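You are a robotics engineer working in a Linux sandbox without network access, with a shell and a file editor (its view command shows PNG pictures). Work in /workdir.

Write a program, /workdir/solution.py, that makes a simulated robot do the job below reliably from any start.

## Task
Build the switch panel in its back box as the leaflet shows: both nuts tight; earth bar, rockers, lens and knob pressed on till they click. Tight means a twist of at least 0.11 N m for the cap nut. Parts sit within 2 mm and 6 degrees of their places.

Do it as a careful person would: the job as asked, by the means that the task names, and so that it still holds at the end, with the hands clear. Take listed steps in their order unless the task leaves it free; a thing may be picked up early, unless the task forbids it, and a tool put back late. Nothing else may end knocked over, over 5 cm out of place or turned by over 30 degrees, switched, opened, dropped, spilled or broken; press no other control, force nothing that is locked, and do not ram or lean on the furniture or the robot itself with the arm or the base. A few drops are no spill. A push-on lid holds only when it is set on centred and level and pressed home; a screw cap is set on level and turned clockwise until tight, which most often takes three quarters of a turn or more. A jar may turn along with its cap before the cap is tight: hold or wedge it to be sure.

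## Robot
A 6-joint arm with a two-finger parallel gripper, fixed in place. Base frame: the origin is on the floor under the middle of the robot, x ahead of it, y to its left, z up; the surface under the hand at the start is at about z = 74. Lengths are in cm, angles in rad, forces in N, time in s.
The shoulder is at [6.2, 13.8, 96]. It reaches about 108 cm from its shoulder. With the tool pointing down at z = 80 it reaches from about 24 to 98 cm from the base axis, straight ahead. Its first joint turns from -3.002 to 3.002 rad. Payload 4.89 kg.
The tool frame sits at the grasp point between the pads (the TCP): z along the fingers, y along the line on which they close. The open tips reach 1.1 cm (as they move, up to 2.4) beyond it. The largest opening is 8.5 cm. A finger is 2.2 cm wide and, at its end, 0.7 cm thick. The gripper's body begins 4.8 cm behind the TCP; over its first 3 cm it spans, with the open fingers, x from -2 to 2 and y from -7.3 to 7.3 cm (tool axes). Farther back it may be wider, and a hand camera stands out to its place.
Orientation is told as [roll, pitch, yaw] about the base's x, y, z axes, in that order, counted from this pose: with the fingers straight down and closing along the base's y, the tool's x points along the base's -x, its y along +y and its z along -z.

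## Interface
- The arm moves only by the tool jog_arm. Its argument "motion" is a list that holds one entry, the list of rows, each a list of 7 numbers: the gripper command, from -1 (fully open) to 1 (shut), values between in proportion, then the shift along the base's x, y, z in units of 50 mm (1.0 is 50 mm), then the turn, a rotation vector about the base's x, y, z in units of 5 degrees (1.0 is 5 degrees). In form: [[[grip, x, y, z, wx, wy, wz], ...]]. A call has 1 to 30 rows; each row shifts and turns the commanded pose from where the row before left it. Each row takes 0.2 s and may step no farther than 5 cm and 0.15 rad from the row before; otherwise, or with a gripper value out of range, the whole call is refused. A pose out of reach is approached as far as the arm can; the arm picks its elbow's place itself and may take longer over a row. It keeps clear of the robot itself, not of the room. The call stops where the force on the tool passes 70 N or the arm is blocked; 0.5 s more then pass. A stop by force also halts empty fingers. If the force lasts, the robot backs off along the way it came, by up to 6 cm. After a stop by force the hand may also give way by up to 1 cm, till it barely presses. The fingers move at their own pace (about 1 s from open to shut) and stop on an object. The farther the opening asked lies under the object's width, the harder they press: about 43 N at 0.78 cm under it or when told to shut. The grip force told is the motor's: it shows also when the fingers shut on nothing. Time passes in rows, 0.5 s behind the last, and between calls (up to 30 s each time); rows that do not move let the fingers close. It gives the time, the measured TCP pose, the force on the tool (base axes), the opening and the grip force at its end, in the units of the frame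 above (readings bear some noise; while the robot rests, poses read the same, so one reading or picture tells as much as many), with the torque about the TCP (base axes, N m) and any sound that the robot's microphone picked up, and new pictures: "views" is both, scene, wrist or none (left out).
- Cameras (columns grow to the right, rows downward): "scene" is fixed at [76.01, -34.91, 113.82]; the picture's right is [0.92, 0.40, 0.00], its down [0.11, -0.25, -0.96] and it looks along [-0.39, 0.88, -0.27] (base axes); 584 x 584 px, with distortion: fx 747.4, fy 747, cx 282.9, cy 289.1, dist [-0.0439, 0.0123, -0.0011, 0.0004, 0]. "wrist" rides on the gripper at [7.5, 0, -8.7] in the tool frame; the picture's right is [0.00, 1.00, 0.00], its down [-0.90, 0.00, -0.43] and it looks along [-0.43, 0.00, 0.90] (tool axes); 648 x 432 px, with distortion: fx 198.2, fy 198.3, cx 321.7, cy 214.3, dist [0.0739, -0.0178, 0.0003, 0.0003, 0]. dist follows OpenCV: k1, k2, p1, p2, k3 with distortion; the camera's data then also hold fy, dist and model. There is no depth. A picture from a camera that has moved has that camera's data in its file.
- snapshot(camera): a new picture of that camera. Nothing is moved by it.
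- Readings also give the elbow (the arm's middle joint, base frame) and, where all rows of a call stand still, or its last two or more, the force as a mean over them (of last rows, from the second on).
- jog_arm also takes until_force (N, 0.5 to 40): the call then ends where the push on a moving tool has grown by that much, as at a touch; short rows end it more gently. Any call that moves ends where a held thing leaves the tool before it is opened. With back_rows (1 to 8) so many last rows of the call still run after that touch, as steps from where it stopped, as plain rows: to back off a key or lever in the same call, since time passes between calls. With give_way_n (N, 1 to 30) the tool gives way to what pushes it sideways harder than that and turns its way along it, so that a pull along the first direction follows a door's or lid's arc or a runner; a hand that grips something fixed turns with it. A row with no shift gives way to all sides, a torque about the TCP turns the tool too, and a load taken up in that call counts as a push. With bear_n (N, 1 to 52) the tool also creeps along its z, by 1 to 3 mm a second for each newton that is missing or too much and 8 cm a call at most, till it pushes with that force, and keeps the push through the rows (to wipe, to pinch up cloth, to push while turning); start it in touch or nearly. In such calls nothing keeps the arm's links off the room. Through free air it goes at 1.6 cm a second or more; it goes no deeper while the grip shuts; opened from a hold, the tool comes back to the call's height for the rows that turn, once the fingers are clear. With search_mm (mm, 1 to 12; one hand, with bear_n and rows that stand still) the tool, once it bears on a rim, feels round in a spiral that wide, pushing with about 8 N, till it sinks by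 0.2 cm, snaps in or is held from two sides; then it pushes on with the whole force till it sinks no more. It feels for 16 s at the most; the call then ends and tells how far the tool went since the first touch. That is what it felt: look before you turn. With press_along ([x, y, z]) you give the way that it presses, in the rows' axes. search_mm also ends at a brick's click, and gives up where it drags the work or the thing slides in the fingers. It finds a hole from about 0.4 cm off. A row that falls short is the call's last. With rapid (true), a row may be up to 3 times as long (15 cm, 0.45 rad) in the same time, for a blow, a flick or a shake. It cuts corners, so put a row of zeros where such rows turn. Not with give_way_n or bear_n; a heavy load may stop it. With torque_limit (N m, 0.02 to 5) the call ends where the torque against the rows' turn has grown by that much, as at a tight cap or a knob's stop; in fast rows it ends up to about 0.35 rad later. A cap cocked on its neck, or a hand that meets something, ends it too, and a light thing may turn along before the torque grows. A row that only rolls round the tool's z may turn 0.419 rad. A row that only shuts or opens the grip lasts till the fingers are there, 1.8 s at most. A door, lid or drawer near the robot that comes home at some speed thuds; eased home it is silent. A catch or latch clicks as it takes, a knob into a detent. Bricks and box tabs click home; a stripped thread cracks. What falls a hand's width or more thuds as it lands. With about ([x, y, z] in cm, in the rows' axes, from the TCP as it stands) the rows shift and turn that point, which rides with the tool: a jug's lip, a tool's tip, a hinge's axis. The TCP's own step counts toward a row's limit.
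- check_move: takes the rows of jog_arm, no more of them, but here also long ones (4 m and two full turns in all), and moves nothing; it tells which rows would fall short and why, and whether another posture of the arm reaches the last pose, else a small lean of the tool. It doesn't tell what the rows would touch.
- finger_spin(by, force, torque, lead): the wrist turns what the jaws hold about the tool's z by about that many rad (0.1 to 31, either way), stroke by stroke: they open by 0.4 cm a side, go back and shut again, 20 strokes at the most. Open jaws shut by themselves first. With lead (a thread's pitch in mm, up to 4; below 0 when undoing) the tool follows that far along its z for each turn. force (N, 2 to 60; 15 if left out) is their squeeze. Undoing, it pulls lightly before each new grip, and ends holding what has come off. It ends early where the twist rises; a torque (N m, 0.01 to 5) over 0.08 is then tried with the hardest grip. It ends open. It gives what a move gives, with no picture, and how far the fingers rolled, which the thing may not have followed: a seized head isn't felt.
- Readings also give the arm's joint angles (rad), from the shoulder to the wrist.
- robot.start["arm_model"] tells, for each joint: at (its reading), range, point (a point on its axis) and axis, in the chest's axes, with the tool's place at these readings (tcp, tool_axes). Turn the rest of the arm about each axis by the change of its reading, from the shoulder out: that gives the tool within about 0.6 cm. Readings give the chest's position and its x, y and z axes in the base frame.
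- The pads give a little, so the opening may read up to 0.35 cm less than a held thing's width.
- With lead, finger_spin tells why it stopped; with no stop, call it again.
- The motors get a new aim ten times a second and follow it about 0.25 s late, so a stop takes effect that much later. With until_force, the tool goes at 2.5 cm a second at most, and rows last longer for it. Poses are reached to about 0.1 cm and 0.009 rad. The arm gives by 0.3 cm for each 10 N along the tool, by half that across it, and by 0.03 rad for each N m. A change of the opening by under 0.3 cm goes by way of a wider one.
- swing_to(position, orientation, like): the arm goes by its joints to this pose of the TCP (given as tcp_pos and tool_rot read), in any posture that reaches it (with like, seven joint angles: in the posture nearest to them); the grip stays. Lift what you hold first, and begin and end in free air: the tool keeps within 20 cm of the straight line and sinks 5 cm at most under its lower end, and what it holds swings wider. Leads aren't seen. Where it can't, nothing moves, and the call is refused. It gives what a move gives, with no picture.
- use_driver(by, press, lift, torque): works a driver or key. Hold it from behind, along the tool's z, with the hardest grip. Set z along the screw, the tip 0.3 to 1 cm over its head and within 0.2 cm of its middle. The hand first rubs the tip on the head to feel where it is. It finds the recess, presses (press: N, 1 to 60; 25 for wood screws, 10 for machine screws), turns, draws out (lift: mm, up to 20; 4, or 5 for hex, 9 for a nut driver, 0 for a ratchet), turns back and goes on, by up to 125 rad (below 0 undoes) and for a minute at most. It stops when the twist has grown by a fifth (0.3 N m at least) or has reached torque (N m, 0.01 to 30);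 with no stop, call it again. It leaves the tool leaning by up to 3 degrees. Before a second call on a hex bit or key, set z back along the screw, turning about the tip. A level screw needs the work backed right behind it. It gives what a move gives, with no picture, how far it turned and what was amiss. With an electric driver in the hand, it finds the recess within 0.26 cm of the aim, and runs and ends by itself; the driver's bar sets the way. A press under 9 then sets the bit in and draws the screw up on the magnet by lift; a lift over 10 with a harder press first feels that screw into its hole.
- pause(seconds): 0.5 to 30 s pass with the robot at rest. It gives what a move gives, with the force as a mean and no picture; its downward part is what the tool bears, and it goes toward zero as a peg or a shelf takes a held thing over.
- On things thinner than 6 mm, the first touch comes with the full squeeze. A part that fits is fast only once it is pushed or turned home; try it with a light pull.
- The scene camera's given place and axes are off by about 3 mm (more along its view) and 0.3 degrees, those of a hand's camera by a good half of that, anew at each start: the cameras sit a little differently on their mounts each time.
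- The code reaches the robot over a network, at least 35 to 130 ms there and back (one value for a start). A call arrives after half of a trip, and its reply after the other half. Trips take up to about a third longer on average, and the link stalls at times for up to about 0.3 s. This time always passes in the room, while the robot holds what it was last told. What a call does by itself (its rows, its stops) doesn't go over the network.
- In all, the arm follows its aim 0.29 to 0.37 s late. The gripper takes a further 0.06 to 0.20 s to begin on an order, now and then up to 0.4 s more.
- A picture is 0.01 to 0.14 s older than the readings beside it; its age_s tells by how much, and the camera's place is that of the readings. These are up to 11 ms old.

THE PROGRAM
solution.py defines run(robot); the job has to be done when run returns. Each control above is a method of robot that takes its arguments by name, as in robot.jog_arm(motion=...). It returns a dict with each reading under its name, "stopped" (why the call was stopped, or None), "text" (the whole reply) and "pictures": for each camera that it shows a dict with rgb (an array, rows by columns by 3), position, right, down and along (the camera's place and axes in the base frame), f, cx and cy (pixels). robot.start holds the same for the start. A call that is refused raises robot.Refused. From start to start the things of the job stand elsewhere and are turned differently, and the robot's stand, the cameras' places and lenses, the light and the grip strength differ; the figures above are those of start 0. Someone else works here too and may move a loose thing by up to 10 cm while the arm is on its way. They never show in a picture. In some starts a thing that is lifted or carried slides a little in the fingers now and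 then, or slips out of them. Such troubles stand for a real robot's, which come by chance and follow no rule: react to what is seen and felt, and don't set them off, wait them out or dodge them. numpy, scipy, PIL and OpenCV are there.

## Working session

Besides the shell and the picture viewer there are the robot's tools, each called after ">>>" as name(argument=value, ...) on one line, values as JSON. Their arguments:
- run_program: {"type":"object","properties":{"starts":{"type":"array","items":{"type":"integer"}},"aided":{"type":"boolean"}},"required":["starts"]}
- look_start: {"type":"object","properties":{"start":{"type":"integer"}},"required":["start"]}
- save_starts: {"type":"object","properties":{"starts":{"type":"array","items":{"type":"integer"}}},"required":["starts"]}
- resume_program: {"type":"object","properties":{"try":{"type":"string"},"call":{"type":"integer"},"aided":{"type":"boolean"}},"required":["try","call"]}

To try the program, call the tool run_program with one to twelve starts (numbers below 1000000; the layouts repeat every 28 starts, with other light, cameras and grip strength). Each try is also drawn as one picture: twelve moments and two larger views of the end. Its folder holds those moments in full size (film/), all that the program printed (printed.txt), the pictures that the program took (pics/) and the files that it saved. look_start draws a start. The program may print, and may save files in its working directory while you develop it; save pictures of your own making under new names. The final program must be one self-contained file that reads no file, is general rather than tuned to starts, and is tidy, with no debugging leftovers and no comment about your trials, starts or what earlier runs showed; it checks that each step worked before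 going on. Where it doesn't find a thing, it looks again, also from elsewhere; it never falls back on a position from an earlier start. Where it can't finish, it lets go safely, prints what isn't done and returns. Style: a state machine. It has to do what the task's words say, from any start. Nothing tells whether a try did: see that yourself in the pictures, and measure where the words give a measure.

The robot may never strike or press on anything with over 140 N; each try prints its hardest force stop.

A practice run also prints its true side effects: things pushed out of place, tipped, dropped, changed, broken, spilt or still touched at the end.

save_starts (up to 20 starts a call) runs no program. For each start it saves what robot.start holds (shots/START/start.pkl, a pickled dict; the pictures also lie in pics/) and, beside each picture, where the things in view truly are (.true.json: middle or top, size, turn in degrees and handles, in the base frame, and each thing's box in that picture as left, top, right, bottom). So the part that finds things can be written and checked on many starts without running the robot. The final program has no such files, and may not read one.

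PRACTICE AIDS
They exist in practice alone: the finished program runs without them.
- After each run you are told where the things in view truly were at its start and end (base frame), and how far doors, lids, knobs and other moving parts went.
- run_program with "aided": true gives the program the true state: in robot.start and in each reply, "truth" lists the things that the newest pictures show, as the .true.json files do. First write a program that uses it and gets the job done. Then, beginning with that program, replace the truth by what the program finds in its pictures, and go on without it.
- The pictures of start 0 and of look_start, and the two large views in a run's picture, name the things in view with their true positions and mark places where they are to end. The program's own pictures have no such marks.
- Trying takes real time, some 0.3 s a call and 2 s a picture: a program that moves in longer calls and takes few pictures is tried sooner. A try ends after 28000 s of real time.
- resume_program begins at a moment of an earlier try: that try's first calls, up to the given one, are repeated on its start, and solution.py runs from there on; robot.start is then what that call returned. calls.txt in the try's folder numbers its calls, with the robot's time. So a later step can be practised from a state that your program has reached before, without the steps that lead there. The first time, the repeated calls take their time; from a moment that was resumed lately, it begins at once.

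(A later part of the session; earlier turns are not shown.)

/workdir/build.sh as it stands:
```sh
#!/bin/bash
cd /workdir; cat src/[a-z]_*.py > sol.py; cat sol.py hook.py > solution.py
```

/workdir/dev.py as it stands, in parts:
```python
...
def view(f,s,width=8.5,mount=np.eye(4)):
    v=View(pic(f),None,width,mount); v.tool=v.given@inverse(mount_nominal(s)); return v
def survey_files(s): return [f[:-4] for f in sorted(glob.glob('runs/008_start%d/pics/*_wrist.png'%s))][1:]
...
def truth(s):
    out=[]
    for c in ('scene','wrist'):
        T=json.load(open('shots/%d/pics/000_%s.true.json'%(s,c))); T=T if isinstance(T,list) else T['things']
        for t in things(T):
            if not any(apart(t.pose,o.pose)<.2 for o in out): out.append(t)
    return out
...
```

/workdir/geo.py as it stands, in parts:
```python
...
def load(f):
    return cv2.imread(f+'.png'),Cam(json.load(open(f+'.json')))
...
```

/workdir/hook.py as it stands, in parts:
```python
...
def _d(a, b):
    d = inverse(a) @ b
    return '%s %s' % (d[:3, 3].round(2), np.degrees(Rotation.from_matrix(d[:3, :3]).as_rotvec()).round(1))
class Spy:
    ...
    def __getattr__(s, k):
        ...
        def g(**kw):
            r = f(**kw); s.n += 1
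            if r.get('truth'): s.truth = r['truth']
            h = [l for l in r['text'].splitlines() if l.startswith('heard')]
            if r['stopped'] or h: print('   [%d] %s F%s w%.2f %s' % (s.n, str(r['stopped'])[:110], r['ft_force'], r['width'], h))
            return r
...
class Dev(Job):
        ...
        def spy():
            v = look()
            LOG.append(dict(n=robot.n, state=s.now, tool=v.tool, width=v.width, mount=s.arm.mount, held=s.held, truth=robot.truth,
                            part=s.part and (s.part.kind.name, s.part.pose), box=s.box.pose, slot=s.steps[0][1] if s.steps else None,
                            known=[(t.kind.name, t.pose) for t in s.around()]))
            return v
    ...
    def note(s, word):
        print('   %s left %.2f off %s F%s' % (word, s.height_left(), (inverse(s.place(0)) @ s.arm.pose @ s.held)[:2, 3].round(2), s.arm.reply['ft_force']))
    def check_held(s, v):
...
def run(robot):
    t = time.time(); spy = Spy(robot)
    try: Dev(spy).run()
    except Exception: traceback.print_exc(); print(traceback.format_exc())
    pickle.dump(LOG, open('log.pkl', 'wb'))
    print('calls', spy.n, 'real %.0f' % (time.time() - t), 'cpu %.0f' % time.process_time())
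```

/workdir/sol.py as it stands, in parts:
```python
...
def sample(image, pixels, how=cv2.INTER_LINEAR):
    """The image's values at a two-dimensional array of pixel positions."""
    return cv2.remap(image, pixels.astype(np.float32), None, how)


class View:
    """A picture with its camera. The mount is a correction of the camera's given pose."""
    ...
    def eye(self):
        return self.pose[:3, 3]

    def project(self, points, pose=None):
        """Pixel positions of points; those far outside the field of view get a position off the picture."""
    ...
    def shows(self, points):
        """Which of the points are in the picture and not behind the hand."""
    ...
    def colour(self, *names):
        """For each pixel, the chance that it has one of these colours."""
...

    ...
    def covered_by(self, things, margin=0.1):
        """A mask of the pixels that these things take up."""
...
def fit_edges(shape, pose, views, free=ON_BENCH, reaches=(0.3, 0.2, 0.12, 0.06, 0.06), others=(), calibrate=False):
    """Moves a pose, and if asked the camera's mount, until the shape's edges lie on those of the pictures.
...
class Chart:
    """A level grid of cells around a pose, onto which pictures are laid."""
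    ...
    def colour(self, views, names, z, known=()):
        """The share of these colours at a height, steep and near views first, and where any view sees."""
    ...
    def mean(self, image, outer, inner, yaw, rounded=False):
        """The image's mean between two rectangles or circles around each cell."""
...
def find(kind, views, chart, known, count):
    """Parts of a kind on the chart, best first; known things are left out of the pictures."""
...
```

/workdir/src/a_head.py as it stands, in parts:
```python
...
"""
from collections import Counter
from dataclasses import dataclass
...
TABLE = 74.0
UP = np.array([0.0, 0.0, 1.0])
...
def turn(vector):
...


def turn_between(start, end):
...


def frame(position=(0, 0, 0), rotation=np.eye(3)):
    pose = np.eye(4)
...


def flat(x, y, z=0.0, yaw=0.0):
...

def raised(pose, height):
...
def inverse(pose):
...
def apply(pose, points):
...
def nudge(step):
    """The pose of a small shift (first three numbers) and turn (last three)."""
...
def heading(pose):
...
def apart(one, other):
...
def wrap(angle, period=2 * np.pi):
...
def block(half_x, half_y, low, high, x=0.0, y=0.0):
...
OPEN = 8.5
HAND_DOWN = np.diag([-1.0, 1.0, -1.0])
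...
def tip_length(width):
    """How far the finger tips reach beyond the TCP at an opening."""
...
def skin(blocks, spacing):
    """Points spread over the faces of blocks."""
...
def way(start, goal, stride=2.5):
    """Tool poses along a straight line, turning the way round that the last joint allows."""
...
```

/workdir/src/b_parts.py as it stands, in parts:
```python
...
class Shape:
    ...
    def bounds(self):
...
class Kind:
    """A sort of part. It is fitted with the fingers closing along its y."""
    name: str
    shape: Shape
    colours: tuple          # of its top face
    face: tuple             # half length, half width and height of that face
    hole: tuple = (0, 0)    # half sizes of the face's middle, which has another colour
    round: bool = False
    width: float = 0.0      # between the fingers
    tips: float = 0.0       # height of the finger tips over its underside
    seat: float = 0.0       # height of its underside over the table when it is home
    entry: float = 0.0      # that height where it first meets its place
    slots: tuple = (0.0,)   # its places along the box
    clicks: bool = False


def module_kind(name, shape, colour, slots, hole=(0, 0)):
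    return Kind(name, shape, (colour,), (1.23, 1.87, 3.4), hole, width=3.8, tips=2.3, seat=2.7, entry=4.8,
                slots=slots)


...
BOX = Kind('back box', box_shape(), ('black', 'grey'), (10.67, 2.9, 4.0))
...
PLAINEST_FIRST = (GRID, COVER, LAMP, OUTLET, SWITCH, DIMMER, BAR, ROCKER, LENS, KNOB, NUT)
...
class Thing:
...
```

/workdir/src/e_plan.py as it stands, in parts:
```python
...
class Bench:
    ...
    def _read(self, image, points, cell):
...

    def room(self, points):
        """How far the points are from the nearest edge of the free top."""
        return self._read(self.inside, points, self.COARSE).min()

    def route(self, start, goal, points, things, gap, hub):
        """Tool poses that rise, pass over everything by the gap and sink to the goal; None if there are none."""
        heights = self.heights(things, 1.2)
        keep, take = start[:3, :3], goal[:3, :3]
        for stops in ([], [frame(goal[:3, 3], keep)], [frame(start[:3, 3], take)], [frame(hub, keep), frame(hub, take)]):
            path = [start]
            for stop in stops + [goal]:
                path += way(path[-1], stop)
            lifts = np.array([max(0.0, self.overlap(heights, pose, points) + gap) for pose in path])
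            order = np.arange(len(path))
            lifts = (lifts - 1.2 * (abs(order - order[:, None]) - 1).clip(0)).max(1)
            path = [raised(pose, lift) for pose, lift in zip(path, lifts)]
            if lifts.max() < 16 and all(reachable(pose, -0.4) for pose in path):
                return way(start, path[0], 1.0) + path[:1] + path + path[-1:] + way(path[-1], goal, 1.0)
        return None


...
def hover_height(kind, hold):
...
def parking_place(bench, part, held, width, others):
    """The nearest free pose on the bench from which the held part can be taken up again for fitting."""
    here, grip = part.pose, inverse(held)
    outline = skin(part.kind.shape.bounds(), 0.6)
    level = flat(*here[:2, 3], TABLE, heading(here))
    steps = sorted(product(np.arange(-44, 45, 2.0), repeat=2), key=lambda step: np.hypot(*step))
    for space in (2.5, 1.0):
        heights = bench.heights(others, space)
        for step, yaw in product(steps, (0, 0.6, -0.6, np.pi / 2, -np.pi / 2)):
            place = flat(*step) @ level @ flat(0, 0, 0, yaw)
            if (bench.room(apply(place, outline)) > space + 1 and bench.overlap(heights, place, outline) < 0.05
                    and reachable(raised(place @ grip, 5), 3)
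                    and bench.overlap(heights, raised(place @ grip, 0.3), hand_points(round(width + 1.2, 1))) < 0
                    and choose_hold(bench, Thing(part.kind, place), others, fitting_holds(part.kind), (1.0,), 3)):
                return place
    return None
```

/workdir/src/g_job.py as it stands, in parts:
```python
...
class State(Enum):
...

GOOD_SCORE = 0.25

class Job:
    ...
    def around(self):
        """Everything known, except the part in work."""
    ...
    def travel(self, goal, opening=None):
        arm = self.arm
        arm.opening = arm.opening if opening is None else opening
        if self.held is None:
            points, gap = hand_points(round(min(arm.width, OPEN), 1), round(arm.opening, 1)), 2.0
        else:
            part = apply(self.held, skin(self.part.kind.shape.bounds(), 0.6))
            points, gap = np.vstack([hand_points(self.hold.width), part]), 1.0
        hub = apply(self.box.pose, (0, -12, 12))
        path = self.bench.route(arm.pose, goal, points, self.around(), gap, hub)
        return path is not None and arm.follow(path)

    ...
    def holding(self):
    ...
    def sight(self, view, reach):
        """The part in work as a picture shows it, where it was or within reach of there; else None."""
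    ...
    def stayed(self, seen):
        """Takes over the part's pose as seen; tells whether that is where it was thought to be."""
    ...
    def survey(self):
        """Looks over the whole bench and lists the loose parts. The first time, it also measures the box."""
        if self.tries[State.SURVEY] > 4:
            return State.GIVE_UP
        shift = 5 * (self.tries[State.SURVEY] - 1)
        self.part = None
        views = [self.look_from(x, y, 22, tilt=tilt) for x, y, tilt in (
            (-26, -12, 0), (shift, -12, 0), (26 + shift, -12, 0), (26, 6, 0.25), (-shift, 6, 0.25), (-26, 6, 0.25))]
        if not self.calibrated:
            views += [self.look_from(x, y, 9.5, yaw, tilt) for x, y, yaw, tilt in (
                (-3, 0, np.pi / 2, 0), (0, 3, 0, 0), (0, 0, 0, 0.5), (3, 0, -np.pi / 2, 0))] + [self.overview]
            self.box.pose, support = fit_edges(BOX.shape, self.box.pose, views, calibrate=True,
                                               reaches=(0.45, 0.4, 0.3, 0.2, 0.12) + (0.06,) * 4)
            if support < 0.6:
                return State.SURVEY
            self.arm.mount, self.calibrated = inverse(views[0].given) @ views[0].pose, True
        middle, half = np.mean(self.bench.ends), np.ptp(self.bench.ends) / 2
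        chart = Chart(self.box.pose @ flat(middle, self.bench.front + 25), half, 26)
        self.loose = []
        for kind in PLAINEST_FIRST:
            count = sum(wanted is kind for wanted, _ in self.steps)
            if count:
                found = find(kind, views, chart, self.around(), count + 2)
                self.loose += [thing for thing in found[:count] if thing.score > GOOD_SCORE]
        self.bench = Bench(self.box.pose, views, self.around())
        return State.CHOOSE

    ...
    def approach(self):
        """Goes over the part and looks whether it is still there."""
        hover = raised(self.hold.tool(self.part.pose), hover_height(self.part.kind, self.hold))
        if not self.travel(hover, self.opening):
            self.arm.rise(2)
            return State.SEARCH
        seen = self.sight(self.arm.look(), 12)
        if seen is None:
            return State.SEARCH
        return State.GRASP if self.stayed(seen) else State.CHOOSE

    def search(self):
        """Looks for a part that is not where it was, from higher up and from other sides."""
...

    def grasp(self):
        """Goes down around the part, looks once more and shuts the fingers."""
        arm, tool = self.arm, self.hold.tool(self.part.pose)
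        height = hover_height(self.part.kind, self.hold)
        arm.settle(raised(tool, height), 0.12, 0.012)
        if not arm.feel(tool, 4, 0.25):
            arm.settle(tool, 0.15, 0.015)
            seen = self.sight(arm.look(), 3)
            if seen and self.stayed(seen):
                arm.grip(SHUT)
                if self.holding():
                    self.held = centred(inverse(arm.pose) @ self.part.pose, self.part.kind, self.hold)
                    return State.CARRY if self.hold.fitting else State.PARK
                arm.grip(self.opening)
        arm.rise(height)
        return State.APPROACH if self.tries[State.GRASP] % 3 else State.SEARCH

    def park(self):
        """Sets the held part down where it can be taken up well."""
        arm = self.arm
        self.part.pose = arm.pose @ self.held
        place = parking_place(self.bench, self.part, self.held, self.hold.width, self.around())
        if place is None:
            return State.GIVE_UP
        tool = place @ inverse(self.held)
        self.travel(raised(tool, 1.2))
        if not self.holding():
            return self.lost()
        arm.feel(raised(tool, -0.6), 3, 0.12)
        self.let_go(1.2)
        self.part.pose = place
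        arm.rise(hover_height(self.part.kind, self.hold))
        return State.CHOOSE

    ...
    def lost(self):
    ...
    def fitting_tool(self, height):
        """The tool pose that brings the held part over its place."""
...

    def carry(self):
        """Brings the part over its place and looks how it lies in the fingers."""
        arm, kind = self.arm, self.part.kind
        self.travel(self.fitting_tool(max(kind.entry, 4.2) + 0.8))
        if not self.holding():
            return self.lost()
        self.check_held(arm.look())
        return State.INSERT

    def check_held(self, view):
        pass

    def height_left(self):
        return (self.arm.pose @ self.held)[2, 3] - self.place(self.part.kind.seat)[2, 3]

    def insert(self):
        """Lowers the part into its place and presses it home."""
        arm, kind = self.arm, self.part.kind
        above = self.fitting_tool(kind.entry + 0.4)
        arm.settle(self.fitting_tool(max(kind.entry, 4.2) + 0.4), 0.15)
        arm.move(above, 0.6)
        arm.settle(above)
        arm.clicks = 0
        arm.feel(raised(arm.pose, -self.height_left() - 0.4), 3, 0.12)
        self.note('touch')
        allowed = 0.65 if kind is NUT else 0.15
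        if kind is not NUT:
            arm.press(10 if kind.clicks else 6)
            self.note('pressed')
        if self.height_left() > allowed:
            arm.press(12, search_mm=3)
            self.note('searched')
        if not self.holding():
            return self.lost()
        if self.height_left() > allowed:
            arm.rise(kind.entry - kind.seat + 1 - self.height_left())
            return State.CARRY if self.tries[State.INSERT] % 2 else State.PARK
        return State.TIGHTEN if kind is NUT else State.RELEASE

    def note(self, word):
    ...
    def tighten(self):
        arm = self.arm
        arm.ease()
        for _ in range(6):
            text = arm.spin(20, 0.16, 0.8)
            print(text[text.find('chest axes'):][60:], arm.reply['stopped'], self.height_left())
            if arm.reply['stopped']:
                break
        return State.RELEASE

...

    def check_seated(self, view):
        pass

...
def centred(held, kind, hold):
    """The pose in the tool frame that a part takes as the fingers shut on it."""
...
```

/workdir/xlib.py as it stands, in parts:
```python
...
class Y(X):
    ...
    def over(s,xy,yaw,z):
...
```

View /workdir/tmp/m.png

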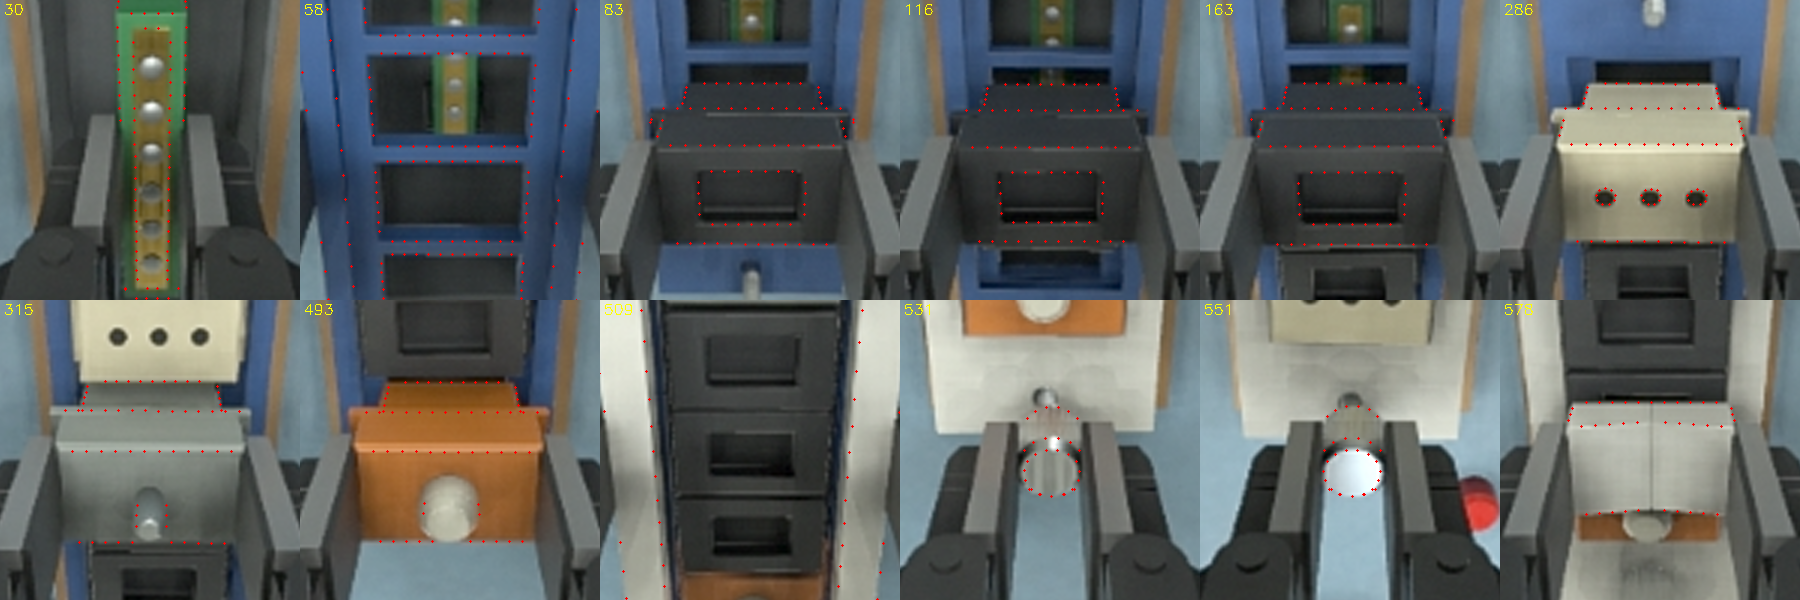

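```bash
cd /workdir; cat > src/f_arm.py <<'EOF'


# ---------------------------------------------------------------- the arm

SHUT = 0.0


def capped(vector, limit):
    return vector * min(1.0, limit / (np.linalg.norm(vector) + 1e-12))


class Arm:
    """The arm's rows shift its commanded pose, which is followed here as the aim."""

    def __init__(self, robot):
        self.robot = robot
        self.mount = np.eye(4)
        self.clicks = 0
        self._take(robot.start)
        self.aim, self.opening = self.pose, OPEN

    def _take(self, reply):
        self.reply = reply
        self.pose = frame(reply['tcp_pos'], Rotation.from_euler('xyz', reply['tool_rot']).as_matrix() @ HAND_DOWN)
        self.width = reply['width']
        self.clicks += any(line.startswith('heard') and ('snap' in line or 'click' in line)
                           for line in reply['text'].splitlines())

    def _check_aim(self):
        """At rest the commanded pose lies within the arm's resolution of the measured one."""
        shift, twist = self.aim[:3, 3] - self.pose[:3, 3], turn_between(self.pose, self.aim)
        self.aim = frame(self.pose[:3, 3] + np.r_[capped(shift[:2], 0.07), capped(shift[2:], 0.07)],
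                         turn(capped(twist, 0.007)) @ self.pose[:3, :3])

    def follow(self, poses, rest=3, **options):
        """Goes through the poses and rests; tells whether it got there without a stop."""
        grip = 1 - 2 * self.opening / OPEN
        poses = poses + (poses[-1:] or [self.aim]) * rest
        for first in range(0, len(poses), 30):
            ends = poses[first:first + 30]
            rows = [[grip, *(end[:3, 3] - start[:3, 3]) / 5, *np.degrees(turn_between(start, end)) / 5]
                    for start, end in zip([self.aim] + ends, ends)]
            self._take(self.robot.jog_arm(motion=[np.array(rows).tolist()], **options))
            self.aim = self.pose if self.reply['stopped'] else ends[-1]
            if self.reply['stopped']:
                return False
        if rest:
            self._check_aim()
        return True

    def move(self, goal, stride=2.5, **options):
        return self.follow(way(self.aim, goal, stride), **options)

    def rise(self, height):
        return self.move(raised(self.aim, height), 1.0)

    def grip(self, opening):
        self.opening = min(opening, OPEN)
        self.follow([], rest=4)

    def settle(self, goal):
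        """Takes out what is left of the way to a pose; tells whether nothing stopped it."""
        for _ in range(3):
            if np.linalg.norm(goal[:3, 3] - self.aim[:3, 3]) + 4 * np.linalg.norm(turn_between(self.aim, goal)) < 0.02:
                break
            if not self.move(goal, 0.6):
                return False
        return True

    def feel(self, goal, force, stride):
        """Goes slowly to a pose; tells whether it touched something on the way."""
        return not self.move(goal, stride, rest=0, until_force=force)

    def press(self, force, **options):
        self.follow([], rest=8, bear_n=force, press_along=[0, 0, -1], **options)

    def ease(self):
        """Takes the push off the tool."""
        push = self.reply['ft_force'][2]
        if push > 2:
            self.rise(0.03 * (push - 1))

    def spin(self, angle, torque, lead):
        """Turns what the fingers hold; returns how far they rolled and whether the torque was reached."""
        self._take(self.robot.finger_spin(by=angle, force=15, torque=torque, lead=lead))
        self.aim, self.opening = self.pose, min(self.width, OPEN)
        rolled = re.search(r'fingers rolled: (\S+)', self.reply['text'])
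        return float(rolled.group(1)) if rolled else 0.0, 'torque asked for' in (self.reply['stopped'] or '')

    def look(self):
        return View(self.robot.snapshot(camera='wrist')['pictures']['wrist'], self.pose, self.width, self.mount)
EOF
python3 - <<'EOF'
p='src/a_head.py'; s=open(p).read()
s=s.replace("from collections import Counter","import re\nfrom collections import Counter")
open(p,'w').write(s)

p='src/e_plan.py'; s=open(p).read()
s=s.replace('''        """Tool poses that rise, pass over everything by the gap and sink to the goal; None if there are none."""
        heights = self.heights(things, 1.2)
''','''        """Tool poses that rise, pass over everything by the gap and sink to the goal; None if there are none."""
        heights = self.heights(things, 1.2)
        if apart(start, goal) > 2:      # a loose part may have been moved into the way
            heights = np.maximum(heights, floor)
''').replace("def route(self, start, goal, points, things, gap, hub):","def route(self, start, goal, points, things, gap, floor, hub):")
s=s.replace('''    def room(self, points):
        """How far the points are from the nearest edge of the free top."""
        return self._read(self.inside, points, self.COARSE).min()''','''    def room(self, points):
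        """How far each point is from the nearest edge of the free top."""
        return self._read(self.inside, points, self.COARSE)''')
s=s.replace("bench.room(apply(place, outline)) > space + 1","bench.room(apply(place, outline)).min() > space + 1")
open(p,'w').write(s)

p='src/b_parts.py'; s=open(p).read()
s=s.replace('''    clicks: bool = False

''','''    clicks: bool = False

    @property
    def height(self):
        return max(high[2] for _, high in self.shape.bounds())

''')
open(p,'w').write(s)

p='src/g_job.py'; s=open(p).read()
s=s.replace('''        path = self.bench.route(arm.pose, goal, points, self.around(), gap, hub)
''','''        floor = max([0.0] + [thing.kind.height for thing in self.loose if thing is not self.part or self.held is None])
        path = self.bench.route(arm.aim, goal, points, self.around(), gap, floor, hub)
''')
s=s.replace("(-26, -12, 0), (shift, -12, 0), (26 + shift, -12, 0),","(-26, -20, 0), (shift, -20, 0), (26 + shift, -20, 0),")
s=s.replace("(26, 6, 0.25), (-shift, 6, 0.25), (-26, 6, 0.25))]","(26, 4, 0.25), (-shift, 4, 0.25), (-26, 4, 0.25))]")
s=s.replace('''        seen = self.sight(self.arm.look(), 12)
        if seen is None:
            return State.SEARCH
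        return State.GRASP if self.stayed(seen) else State.CHOOSE
''','''        view = self.arm.look()
        seen = self.sight(view, 12)
        if seen is None:
            return State.SEARCH
        if not self.stayed(seen):
            return State.CHOOSE
        return State.SURVEY if not self.tries[State.SURVEY] and self.crowded(view) > 0.2 else State.GRASP

    def crowded(self, view):
        """The share of the bench under the fingers that something unknown covers."""
        pads = [block(1.1, 0.7, 0, 0, y=side * (self.opening / 2 + 0.7)) for side in (-1, 1)]
        points = apply(self.hold.tool(self.part.pose), skin(pads, 0.2) + UP * tip_length(self.opening))
        points[:, 2] = TABLE
        pixels = view.project(points)[None]
        unknown = (1 - view.colour('bench')) * (1 - view.covered_by(self.around() + [self.part], 0.3))
        return np.mean(sample(unknown, pixels)[0] * view.shows(points) * (self.bench.room(points) > 1))
''')
old=s[s.index("    def grasp(self):"):s.index("    def park(self):")]
new='''    def grasp(self):
        """Goes down around the part, looks once more and shuts the fingers."""
        arm, tool = self.arm, self.hold.tool(self.part.pose)
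        height = hover_height(self.part.kind, self.hold)
        arm.settle(raised(tool, height))
        touched = arm.feel(tool, 4, 0.25)
        if not touched:
            arm.follow([], rest=2)
            seen = self.sight(arm.look(), 3)
            if seen and self.stayed(seen):
                arm.grip(SHUT)
                if self.holding():
                    self.held = centred(inverse(arm.pose) @ self.part.pose, self.part.kind, self.hold)
                    self.note('gripped')
                    return State.CARRY if self.hold.fitting else State.PARK
                arm.grip(self.opening)
        arm.move(raised(tool, height), 1.0)
        return (State.SURVEY if touched else State.SEARCH) if self.tries[State.GRASP] % 2 == 0 else State.APPROACH

'''
s=s.replace(old,new)
s=s.replace('''        self.travel(raised(tool, 1.2))
        if not self.holding():
            return self.lost()
''','''        arrived = self.travel(raised(tool, 1.6))
        if not self.holding():
            return self.lost()
        if not arrived:
            return State.PARK if self.tries[State.PARK] < 6 else State.GIVE_UP
''')
old=s[s.index("    def carry(self):"):s.index("    def height_left(self):")]
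new='''    def carry(self):
        """Brings the part over its place and looks whether it has slid in the fingers."""
        arm, kind = self.arm, self.part.kind
        arrived = self.travel(self.fitting_tool(max(kind.entry, 4.2) + 1.0))
        if not self.holding():
            return self.lost()
        return State.INSERT if arrived and not self.slid(arm.look()) else State.PARK

    def slid(self, view):
        """Whether the part lies otherwise in the fingers than it did; if so, how it lies is taken over."""
        shape = self.part.kind.shape
        grip = view.tool @ self.held @ flat(0, 0, 0, self.hold.yaw)
        if self.part.kind.round:
            self.hold.yaw, self.held = 0.0, inverse(view.tool) @ grip
        pose, support = fit_edges(shape, grip, [view], (0, 1))
        if support > 0.55 and apart(pose, grip) < 0.17:
            return False
        starts = [grip @ nudge([x, 0, z, 0, tilt, 0]) for x, z, tilt in product((-0.5, 0, 0.5), (0, -0.5), (-0.15, 0, 0.15))]
        pose, better = max((fit_edges(shape, start, [view], (0, 1, 2, 4)) for start in starts), key=lambda fit: fit[1])
        self.note('slid %s %.2f %.2f' % ((inverse(grip) @ pose)[:3, 3].round(2), support, better))
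        if apart(pose, grip) < 0.17 and abs(pose[2, 3] - grip[2, 3]) < 0.3 and pose[2, 2] > 0.998:
            return False
        self.held = inverse(view.tool) @ pose
        return True

'''
s=s.replace(old,new)
s=s.replace('''        above = self.fitting_tool(kind.entry + 0.4)
        arm.settle(self.fitting_tool(max(kind.entry, 4.2) + 0.4), 0.15)
        arm.move(above, 0.6)
        arm.settle(above)
        arm.clicks = 0
        arm.feel(raised(arm.pose, -self.height_left() - 0.4), 3, 0.12)
''','''        arm.settle(self.fitting_tool(max(kind.entry, 4.2) + 1.0))
        self.note('over')
        arm.clicks = 0
        if not arm.feel(self.fitting_tool(kind.entry + 0.3), 3, 0.3):
            arm.feel(self.fitting_tool(kind.seat - 0.4), 3, 0.12)
''')
s=s.replace('''            text = arm.spin(20, 0.16, 0.8)
            print(text[text.find('chest axes'):][60:], arm.reply['stopped'], self.height_left())
            if arm.reply['stopped']:
                break
''','''            rolled, tight = arm.spin(20, 0.16, 0.8)
            self.note('spun %.1f %s' % (rolled, tight))
            if tight:
                break
''')
open(p,'w').write(s)

p='hook.py'; s=open(p).read()
s=s.replace('''        print('   %s left %.2f off''','''        if word == 'gripped': s.now = 'gripped'; s.arm.look(); return
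        print('   %s left %.2f off''')
old=s[s.index("    def check_held"):s.index("    def check_seated")]
s=s.replace(old,'''    def slid(s, v):
        p = v.tool @ s.held; q, sup = fit_edges(s.part.kind.shape, p, [v], (0, 1)); print('   held w%.2f' % s.arm.width, _d(p, q)[:20], round(sup, 2))
        return super().slid(v)
    def crowded(s, v):
        c = super().crowded(v)
        if c > .05: print('   crowded %.2f' % c)
        return c
''')
s=s.replace("""if r['stopped'] or h: print""","""if r['stopped'] and 'as much as was asked' not in r['stopped'] or h: print""")
s=s.replace("""    print('calls', spy.n""","""    print('\\n' * 3 + ' ' * 1500)\n    print('calls', spy.n""")
open(p,'w').write(s)
EOF
./build.sh; python3 -c "import solution"; cat > tmp/t5.py <<'EOF'
import sys; sys.path.insert(0,'.')
from dev import *
B=pickle.load(open('tmp/B.pkl','rb'))
for s in [int(a) for a in sys.argv[1:]]:
    F=survey_files(s); p,m=B[s]; V=[view(f,s,mount=m) for f in F[:7]]; T=truth(s); t0=time.time()
    known=[Thing(BOX,p)]; chart=Chart(p@flat(3,4.3),45,26); line='%d: '%s
    for kind in PLAINEST_FIRST:
        n=len(kind.slots); f=find(kind,V,chart,known,n+2); known+=[t for t in f[:n] if t.score>.25]; line+=kind.name[:4]+' '
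        for k,t in enumerate(f[:n+1]):
            g=min((x for x in T if x.kind is kind),key=lambda x:apart(x.pose,t.pose)); d=apart(g.pose,t.pose); a=0 if kind.round else abs(np.degrees(wrap(heading(g.pose)-heading(t.pose),np.pi)))
            if k<n: line+='%.2f%s '%(t.score,'' if d<.35 and a<4 else ' !!(%.1f,%.0f)'%(d,a))
            else: line+='[%.2f] '%t.score
    print(line,'%.0fs'%(time.time()-t0),flush=True)
EOF
(python3 tmp/t5.py 2 3 5 8 14 15 > tmp/o1 2>&1 &  python3 tmp/t5.py 19 20 22 23 25 26 > tmp/o2 2>&1; wait); cat tmp/o1 tmp/o2
```

```text
2: grid 0.82 [0.28] cove 0.94 lamp 0.41 outl 0.69 [0.17] swit 0.61 0.57 0.21 !!(17.7,52) [0.18] dimm 0.57 [0.12] eart 0.48 rock 0.92 0.77 0.73 [0.38] lens 0.67 [0.34] knob 0.73 [0.20] cap  0.66 0.57 [0.11]  41s
3: grid 0.87 [0.30] cove 0.96 [0.21] lamp 0.64 [0.07] outl 0.72 [0.15] swit 0.82 0.81 0.71 [0.21] dimm 0.62 [0.19] eart 0.63 rock 0.87 0.77 0.72 [0.41] lens 0.67 [0.38] knob 0.62 [0.23] cap  0.65 0.61 [0.15]  47s
5: grid 0.70 [0.26] cove 0.75 [0.17] lamp 0.47 [0.04] outl 0.45 [0.16] swit 0.69 0.66 0.62 [0.21] dimm 0.68 [0.08] eart 0.52 rock 0.80 0.69 0.60 [0.44] lens 0.68 [0.32] knob 0.56 [0.20] cap  0.52 0.50 [0.17]  44s
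8: grid 0.90 [0.30] cove 0.97 [0.20] lamp 0.72 [0.05] outl 0.76 [0.15] swit 0.85 0.74 0.73 [0.23] dimm 0.75 [0.20] eart 0.79 rock 0.94 0.87 0.80 [0.55] lens 0.88 [0.35] knob 0.71 [0.39] cap  0.71 0.68 [0.24]  44s
14: grid 0.88 [0.28] cove 0.93 [0.12] lamp 0.62 [0.08] outl 0.77 [0.17] swit 0.77 0.76 0.64 [0.27] dimm 0.76 [0.20] eart 0.61 rock 0.90 0.84 0.70 [0.36] lens 0.70 [0.35] knob 0.71 [0.24] cap  0.77 0.55 [0.13]  42s
15: grid 0.86 [0.28] cove 0.78 lamp 0.47 [0.10] outl 0.60 [0.16] swit 0.75 0.74 0.68 [0.23] dimm 0.73 [0.19] eart 0.65 rock 0.76 0.64 0.59 [0.47] lens 0.72 [0.42] knob 0.69 [0.35] cap  0.70 0.69 [0.18]  41s
19: grid 0.82 [0.28] cove 0.96 [0.13] lamp 0.64 [0.05] outl 0.76 [0.13] swit 0.85 0.82 0.57 [0.20] dimm 0.66 [0.19] eart 0.63 rock 0.83 0.70 0.69 [0.41] lens 0.71 [0.37] knob 0.66 [0.30] cap  0.70 0.60 [0.15]  42s
20: grid 0.84 [0.28] cove 0.92 [0.20] lamp 0.56 [0.09] outl 0.69 [0.26] swit 0.76 0.63 0.60 [0.22] dimm 0.56 [0.11] eart 0.51 rock 0.83 0.79 0.75 [0.38] lens 0.57 [0.29] knob 0.68 [0.21] cap  0.59 0.53 [0.16]  47s
22: grid 0.83 [0.28] cove 0.97 lamp 0.62 [0.03] outl 0.62 [0.17] swit 0.83 0.76 0.62 [0.25] dimm 0.66 [0.13] eart 0.65 rock 0.90 0.86 0.82 [0.41] lens 0.79 [0.47] knob 0.76 [0.30] cap  0.71 0.69 [0.10]  44s
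23: grid 0.84 !!(0.5,0) [0.30] cove 0.87 [0.20] lamp 0.60 [0.05] outl 0.63 !!(0.4,0) [0.21] swit 0.77 0.77 0.56 !!(0.4,0) [0.27] dimm 0.72 !!(0.4,1) [0.18] eart 0.72 rock 0.81 0.74 !!(0.4,0) 0.55 !!(0.6,0) [0.35] lens 0.84 !!(0.4,0) [0.28] knob 0.54 !!(0.6,0) [0.40] cap  0.67 !!(0.4,0) 0.59 [0.09]  44s
25: grid 0.88 [0.29] cove 0.97 [0.15] lamp 0.41 [0.07] outl 0.70 [0.15] swit 0.65 0.62 0.60 [0.24] dimm 0.64 [0.24] eart 0.62 rock 0.87 0.83 0.80 [0.40] lens 0.78 [0.25] knob 0.75 [0.35] cap  0.70 0.60 [0.17]  43s
26: grid 0.88 [0.29] cove 0.97 lamp 0.50 [0.05] outl 0.73 [0.14] swit 0.84 0.84 0.84 [0.00] dimm 0.71 [0.17] eart 0.67 rock 0.90 0.90 0.82 [0.44] lens 0.83 [0.37] knob 0.80 [0.31] cap  0.69 0.68 [0.16]  42s
```

```bash
cd /workdir; sed -i 's/^GOOD_SCORE = 0.25/GOOD_SCORE = 0.3/' src/g_job.py; ./build.sh
```

```text
(no output)
```

>>> run_program(starts=[32,34,46,51], aided=true)

```text
start 32: the program ran to its end; ended at 1177 s after 408 calls; force stops 0; side effects: none; picture: runs/011_start32/film.png
truly, at the start (base frame, cm): module grid middle [33.8, 48.3, 74.4], turned -49.0 degrees; lamp module middle [26.0, 86.5, 76.1], turned -83.0 degrees; switch module middle [35.0, 77.2, 75.7], turned -84.0 degrees; switch module middle [21.3, 57.3, 75.7], turned -144.0 degrees; switch module middle [14.1, 67.1, 75.7], turned 26.0 degrees; dimmer module middle [12.9, 78.8, 76.2], turned 2.0 degrees; outlet module middle [5.3, 75.3, 75.7], turned 63.0 degrees; cover plate middle [45.5, 65.7, 74.4], turned -47.0 degrees; earth bar middle [56.6, 51.5, 74.7], turned 145.0 degrees; cap nut middle [49.2, 47.4, 74.8], turned -57.0 degrees; cap nut middle [36.2, 35.7, 74.8], turned -170.0 degrees; rocker middle [21.7, 49.9, 74.7], turned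 76.0 degrees; rocker middle [60.0, 38.4, 74.7], turned -162.0 degrees; rocker middle [70.2, 43.1, 74.7], turned 81.0 degrees; lamp lens middle [47.9, 52.4, 74.6], turned 124.0 degrees; dimmer knob middle [67.5, 60.5, 74.7], turned -129.0 degrees
truly, at the end (base frame, cm): module grid middle [35.8, 61.1, 78.4], turned -45.0 degrees; lamp module middle [31.1, 65.7, 78.8], turned -45.0 degrees; switch module middle [33.0, 63.9, 78.4], turned -45.0 degrees; switch module middle [36.7, 60.2, 78.4], turned -45.0 degrees; switch module middle [34.8, 62.1, 78.4], turned 135.0 degrees; dimmer module middle [38.5, 58.3, 78.9], turned 135.0 degrees; outlet module middle [40.4, 56.6, 78.4], turned 135.0 degrees; cover plate middle [35.8, 61.1, 79.2], turned -45.0 degrees; cap nut middle [28.9, 67.9, 80.4], turned 162.0 degrees; cap nut middle [42.5, 54.4, 80.5], turned 51.0 degrees; rocker middle [33.0, 63.9, 80.4], turned 135.0 degrees; rocker middle [34.8, 62.1, 80.4], turned -45.0 degrees; rocker middle [36.7, 60.2, 80.4], turned 135.0 degrees; lamp lens middle [31.1, 65.7, 80.8], turned -57.0 degrees; dimmer knob middle [38.5, 58.3, 80.9], turned -114.0 degrees; back box middle [35.7, 61.2, 77.4], turned -45.0 degrees
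)]
  [361] survey -> CHOOSE
[361] t1081 knob @[25.8 21.9] fit 3.6
   held w1.94 [0.02 0.06 0.  ] [0. 1.0
   over left 1.99 off [-0.07 -0.07] F[0.1, -0.2, 0.4]
   [378] stopped in row 15: the force on the tool changed by as much as was asked; the commanded pose now lies on the r F[0.5, 1.8, -0.4] w1.94 ['heard: snap']
   touch left 0.01 off [0.04 0.  ] F[0.5, 1.8, -0.4]
   pressed left 0.00 off [0.03 0.03] F[-0.5, -1.3, 7.8]
   seat [0.05 0.04 0.02] [0. 0. 0.] 0.82
[383] t1128 lens @[14.8  2.5] fit 3.4
   held w1.76 [ 0.04 -0.01 -0.  ]  0.9
   over left 1.86 off [ 0.03 -0.03] F[-0.4, -0.8, -0.8]
   [401] stopped in row 13: the force on the tool changed by as much as was asked; the commanded pose now lies on the r F[0.2, 1.1, -1.3] w1.76 ['heard: snap']
   touch left 0.02 off [ 0.09 -0.01] F[0.2, 1.1, -1.3]
   pressed left 0.00 off [0.08 0.03] F[-1.7, -1.8, 11.3]
   seat [-0.04 -0.02 -0.1 ] [0. 0. 0.] 0.82
  [406] choose -> INSPECT
  [408] inspect -> DONE



                                                                                                                                                                                                                                                                                                                                                                                                                                                                                                                                                                                                                                                                                                                                                                                                                                                                                                                                                                                                                                                                                                                                                                                                                                                                                                                                                                                                                                                                                     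                                                                       
calls 408 real 1452 cpu 121

start 34: the program ran to its end; ended at 1296 s after 479 calls; force stops 0; side effects: none; picture: runs/011_start34/film.png
truly, at the start (base frame, cm): module grid middle [41.7, 60.1, 74.4], turned -44.0 degrees; lamp module middle [28.3, 86.5, 76.1], turned 130.0 degrees; switch module middle [32.3, 74.1, 75.7], turned 69.0 degrees; switch module middle [33.2, 58.9, 75.7], turned -28.0 degrees; switch module middle [26.0, 79.5, 75.7], turned -128.0 degrees; dimmer module middle [19.7, 85.4, 76.2], turned 167.0 degrees; outlet module middle [30.9, 94.5, 75.7], turned -84.0 degrees; cover plate middle [54.7, 77.6, 74.4], turned -46.0 degrees; earth bar middle [83.9, 53.7, 74.7], turned 64.0 degrees; cap nut middle [63.0, 42.0, 74.8], turned 17.0 degrees; cap nut middle [60.8, 55.8, 74.8], turned -111.0 degrees; rocker middle [71.4, 58.6, 74.7], turned -99.0 degrees; rocker middle [55.7, 50.5, 74.7], turned 127.0 degrees; rocker middle [52.9, 45.9, 74.7], turned -114.0 degrees; lamp lens middle [75.1, 50.4, 74.6], turned -73.0 degrees; dimmer knob middle [65.8, 37.5, 74.7], turned 55.0 degrees
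truly, at the end (base frame, cm): module grid middle [49.9, 68.2, 78.4], turned -45.0 degrees; lamp module middle [45.4, 72.8, 78.8], turned 135.0 degrees; switch module middle [50.9, 67.4, 78.4], turned 135.0 degrees; switch module middle [49.0, 69.2, 78.4], turned 135.0 degrees; switch module middle [47.2, 71.1, 78.4], turned -45.0 degrees; dimmer module middle [52.7, 65.5, 78.9], turned 135.0 degrees; outlet module middle [54.5, 63.6, 78.4], turned 135.0 degrees; cover plate middle [49.9, 68.3, 79.2], turned -45.0 degrees; cap nut middle [56.7, 61.5, 80.4], turned -92.0 degrees; cap nut middle [43.1, 75.1, 80.4], turned -38.0 degrees; rocker middle [47.2, 71.1, 80.4], turned -45.0 degrees; rocker middle [50.9, 67.4, 80.4], turned 135.0 degrees; rocker middle [49.0, 69.2, 80.4], turned -45.0 degrees; lamp lens middle [45.4, 72.8, 80.8], turned 32.0 degrees; dimmer knob middle [52.7, 65.5, 80.9], turned -5.0 degrees; back box middle [49.9, 68.3, 77.4], turned -45.0 degrees
 0.06 0.11] [0. 0. 0.] 1.0
[440] t1224 knob @[ 33.  -10.4] fit 3.6
   held w1.99 [-0.01  0.01  0.  ]  0.83
   over left 2.06 off [0.   0.04] F[0.1, 0.0, -0.8]
   [452] stopped in row 14: the force on the tool changed by as much as was asked; the commanded pose now lies on the r F[1.3, -1.2, -2.4] w1.99 ['heard: snap']
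   touch left 0.03 off [0.01 0.03] F[1.3, -1.2, -2.4]
   pressed left 0.01 off [0.   0.09] F[0.4, -5.0, 8.7]
   seat [-0.11  0.09  0.25] [0. 0. 0.] 0.8
[457] t1256 lens @[30.5  5.3] fit 3.4
   held w1.77 [ 0.   -0.02 -0.  ]  0.9
   over left 1.92 off [-0.02  0.01] F[-0.5, 0.5, -0.1]
   [472] stopped in row 13: the force on the tool changed by as much as was asked; the commanded pose now lies on the r F[-0.2, 0.7, 0.2] w1.77 ['heard: snap']
   touch left -0.00 off [0.   0.05] F[-0.2, 0.7, 0.2]
   pressed left -0.01 off [0.   0.07] F[-1.1, -0.7, 8.8]
   seat [-0.    0.08 -0.1 ] [0. 0. 0.] 0.8
  [477] choose -> INSPECT
  [479] inspect -> DONE



                                                                                                                                                                                                                                                                                                                                                                                                                                                                                                                                                                                                                                                                                                                                                                                                                                                                                                                                                                                                                                                                                                                                                                                                                                                                                                                                                                                                                                                                                                                                                            
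calls 479 real 1557 cpu 117

start 46: the program ran to its end; ended at 1626 s after 553 calls; force stops 0; side effects: none; picture: runs/011_start46/film.png
truly, at the start (base frame, cm): module grid middle [23.2, 59.5, 74.4], turned -44.0 degrees; lamp module middle [23.2, 83.1, 76.1], turned -63.0 degrees; switch module middle [10.7, 70.1, 75.7], turned 98.0 degrees; switch module middle [2.0, 74.2, 75.7], turned -45.0 degrees; switch module middle [15.7, 85.7, 75.7], turned -74.0 degrees; dimmer module middle [17.4, 74.6, 76.2], turned 44.0 degrees; outlet module middle [4.8, 90.6, 75.7], turned 87.0 degrees; cover plate middle [36.4, 74.0, 74.4], turned -47.0 degrees; earth bar middle [42.2, 38.6, 74.7], turned 179.0 degrees; cap nut middle [30.8, 42.9, 74.8], turned -32.0 degrees; cap nut middle [48.1, 48.7, 74.8], turned -104.0 degrees; rocker middle [55.0, 57.2, 74.7], turned 121.0 degrees; rocker middle [57.5, 41.1, 74.7], turned -24.0 degrees; rocker middle [50.6, 42.1, 74.7], turned 10.0 degrees; lamp lens middle [43.8, 27.4, 74.6], turned -129.0 degrees; dimmer knob middle [52.2, 61.9, 74.7], turned 139.0 degrees
truly, at the end (base frame, cm): module grid middle [32.2, 64.7, 78.4], turned -45.0 degrees; lamp module middle [27.7, 69.3, 78.8], turned -45.0 degrees; switch module middle [31.4, 65.6, 78.4], turned 135.0 degrees; switch module middle [29.5, 67.5, 78.4], turned -45.0 degrees; switch module middle [33.1, 63.8, 78.4], turned -45.0 degrees; dimmer module middle [35.0, 62.0, 78.9], turned 135.0 degrees; outlet module middle [36.8, 60.1, 78.4], turned 135.0 degrees; cover plate middle [32.2, 64.7, 79.2], turned 135.0 degrees; cap nut middle [38.9, 57.9, 80.6], turned 175.0 degrees; cap nut middle [25.4, 71.5, 80.4], turned -21.0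 degrees; rocker middle [29.5, 67.5, 80.4], turned 135.0 degrees; rocker middle [24.9, 56.0, 74.7], turned 135.0 degrees; rocker middle [31.4, 65.6, 80.4], turned 135.0 degrees; lamp lens middle [43.8, 27.4, 74.6], turned -129.0 degrees; dimmer knob middle [52.2, 61.9, 74.7], turned 139.0 degrees; back box middle [32.2, 64.7, 77.4], turned -45.0 degrees
[-0.1, 0.2, 0.7]
  [490] carry -> PARK
  [494] park -> CHOOSE
[494] t1502 rocker @[ 1.6 -8.4] fit 5.0
   held w3.41 [-0.1  -0.06  0.  ]  0.38
   slid [0.65 0.01 0.45] 0.38 0.97 left 1.38 off [ 0.   -0.09] F[0.1, 0.3, 0.1]
  [504] carry -> PARK
  [508] park -> CHOOSE
[508] t1530 rocker @[ -0.8 -10. ] fit 5.0
   held w3.36 [0.1  0.08 0.  ] [0. 0.32
   slid [0.27 0.08 0.22] 0.35 0.97 left 1.35 off [-0.02 -0.06] F[0.1, -0.8, -0.1]
  [521] carry -> PARK
  [525] park -> CHOOSE
[525] t1570 rocker @[ 1.  -8.6] fit 5.0
   held w3.42 [-0.05 -0.08  0.  ]  0.52
   slid [-0.41  0.04  0.39] 0.52 1.00 left 1.43 off [-0.04  0.05] F[-0.2, 0.0, 0.1]
  [535] carry -> PARK
  [539] park -> CHOOSE
[539] t1598 rocker @[ 1.7 -8.5] fit 5.0
   held w3.42 [-0.04 -0.1   0.  ]  0.38
   slid [0.8  0.08 0.33] 0.38 0.94 left 1.41 off [0.11 0.05] F[0.1, -1.2, -0.7]
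  [549] carry -> PARK
  [553] park -> CHOOSE
  [553] choose -> GIVE_UP
Not done: rocker, knob, lens
  [553] give_up -> DONE



                                                                                                                                                                                                                                                                                                                                                                                                                                                                                                                                                                                                                                                                                                                                                                                                                                                                                                                                                                                                                                                                                                                                                                                                                                                                                                                                                                                                                                                                                                                                                            
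calls 553 real 1914 cpu 97

start 51: the program ran to its end; ended at 918 s after 332 calls; force stops 0; side effects: none; picture: runs/011_start51/film.png
truly, at the start (base frame, cm): module grid middle [34.7, 62.0, 74.4], turned -36.0 degrees; lamp module middle [46.9, 87.0, 76.1], turned 82.0 degrees; switch module middle [43.5, 65.1, 75.7], turned 43.0 degrees; switch module middle [41.4, 79.0, 75.7], turned -65.0 degrees; switch module middle [25.8, 76.1, 75.7], turned 180.0 degrees; dimmer module middle [16.1, 79.3, 76.2], turned -19.0 degrees; outlet module middle [35.2, 74.1, 75.7], turned -45.0 degrees; cover plate middle [58.6, 74.6, 74.4], turned -46.0 degrees; earth bar middle [75.5, 55.9, 74.7], turned -47.0 degrees; cap nut middle [54.0, 52.8, 74.8], turned 72.0 degrees; rocker middle [60.5, 33.9, 74.7], turned -13.0 degrees; rocker middle [66.0, 47.9, 74.7], turned -55.0 degrees; rocker middle [84.5, 47.5, 74.7], turned 165.0 degrees; lamp lens middle [66.5, 54.4, 74.6], turned 101.0 degrees; dimmer knob middle [63.4, 28.9, 74.7], turned -47.0 degrees; door lever middle [-5.9, 75.0, 102.1], turned to -0.0 degrees (shut 0.0, open 40.0)
truly, at the end (base frame, cm): module grid middle [53.3, 64.7, 78.4], turned -45.0 degrees; lamp module middle [48.7, 69.4, 78.8], turned 135.0 degrees; switch module middle [54.2, 63.8, 78.4], turned -45.0 degrees; switch module middle [50.6, 67.5, 78.4], turned -46.0 degrees; switch module middle [52.4, 65.6, 78.4], turned -46.0 degrees; dimmer module middle [56.1, 62.0, 78.9], turned -45.0 degrees; outlet module middle [57.9, 60.1, 78.4], turned 135.0 degrees; cover plate middle [53.3, 64.7, 79.2], turned 135.0 degrees; cap nut middle [59.7, 65.7, 74.8], turned -77.0 degrees; cap nut middle [46.6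, 71.5, 80.4], turned 161.0 degrees; rocker middle [60.5, 33.9, 74.7], turned -13.0 degrees; rocker middle [66.0, 47.9, 74.7], turned -55.0 degrees; rocker middle [84.5, 47.5, 74.7], turned 165.0 degrees; lamp lens middle [68.4, 54.4, 74.6], turned -57.0 degrees; dimmer knob middle [63.4, 28.9, 74.7], turned -47.0 degrees; back box middle [53.4, 64.7, 77.4], turned -45.0 degrees
truly, parts that move: door lever turns from 0 (shut) to 40 (open) degrees: -0 at the start, -0 to -0 on the way, -0 at the end
] [-0.1  0.2 -0. ] [('roc', 0.9), ('roc', 0.8), ('roc', 0.76), ('len', 0.77), ('kno', 0.68), ('cap', 0.62)]
  [308] survey -> CHOOSE
There is no room to take the cap nut.
  [308] choose -> SURVEY
box [53.36 64.7  74.  ] -45.0 mount [-0.06  0.09 -0.11] [-0.1  0.2 -0. ] [('roc', 0.94), ('roc', 0.81), ('roc', 0.77), ('len', 0.78), ('kno', 0.75), ('cap', 0.64)]
  [320] survey -> CHOOSE
There is no room to take the cap nut.
  [320] choose -> SURVEY
box [53.36 64.7  74.  ] -45.0 mount [-0.06  0.09 -0.11] [-0.1  0.2 -0. ] [('roc', 0.81), ('roc', 0.77), ('roc', 0.69), ('len', 0.78), ('kno', 0.67), ('cap', 0.66)]
  [332] survey -> CHOOSE
There is no room to take the cap nut.
  [332] choose -> SURVEY
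box [53.36 64.7  74.  ] -45.0 mount [-0.06  0.09 -0.11] [-0.1  0.2 -0. ] [('roc', 0.81), ('roc', 0.77), ('roc', 0.69), ('len', 0.78), ('kno', 0.67), ('cap', 0.66)]
  [332] survey -> GIVE_UP
Not done: cap nut, rocker, rocker, rocker, knob, lens
  [332] give_up -> DONE



                                                                                                                                                                                                                                                                                                                                                                                                                                                                                                                                                                                                                                                                                                                                                                                                                                                                                                                                                                                                                                                                                                                                                                                                                                                                                                                                                                                                                                                                                                                                                            
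calls 332 real 1109 cpu 158
```

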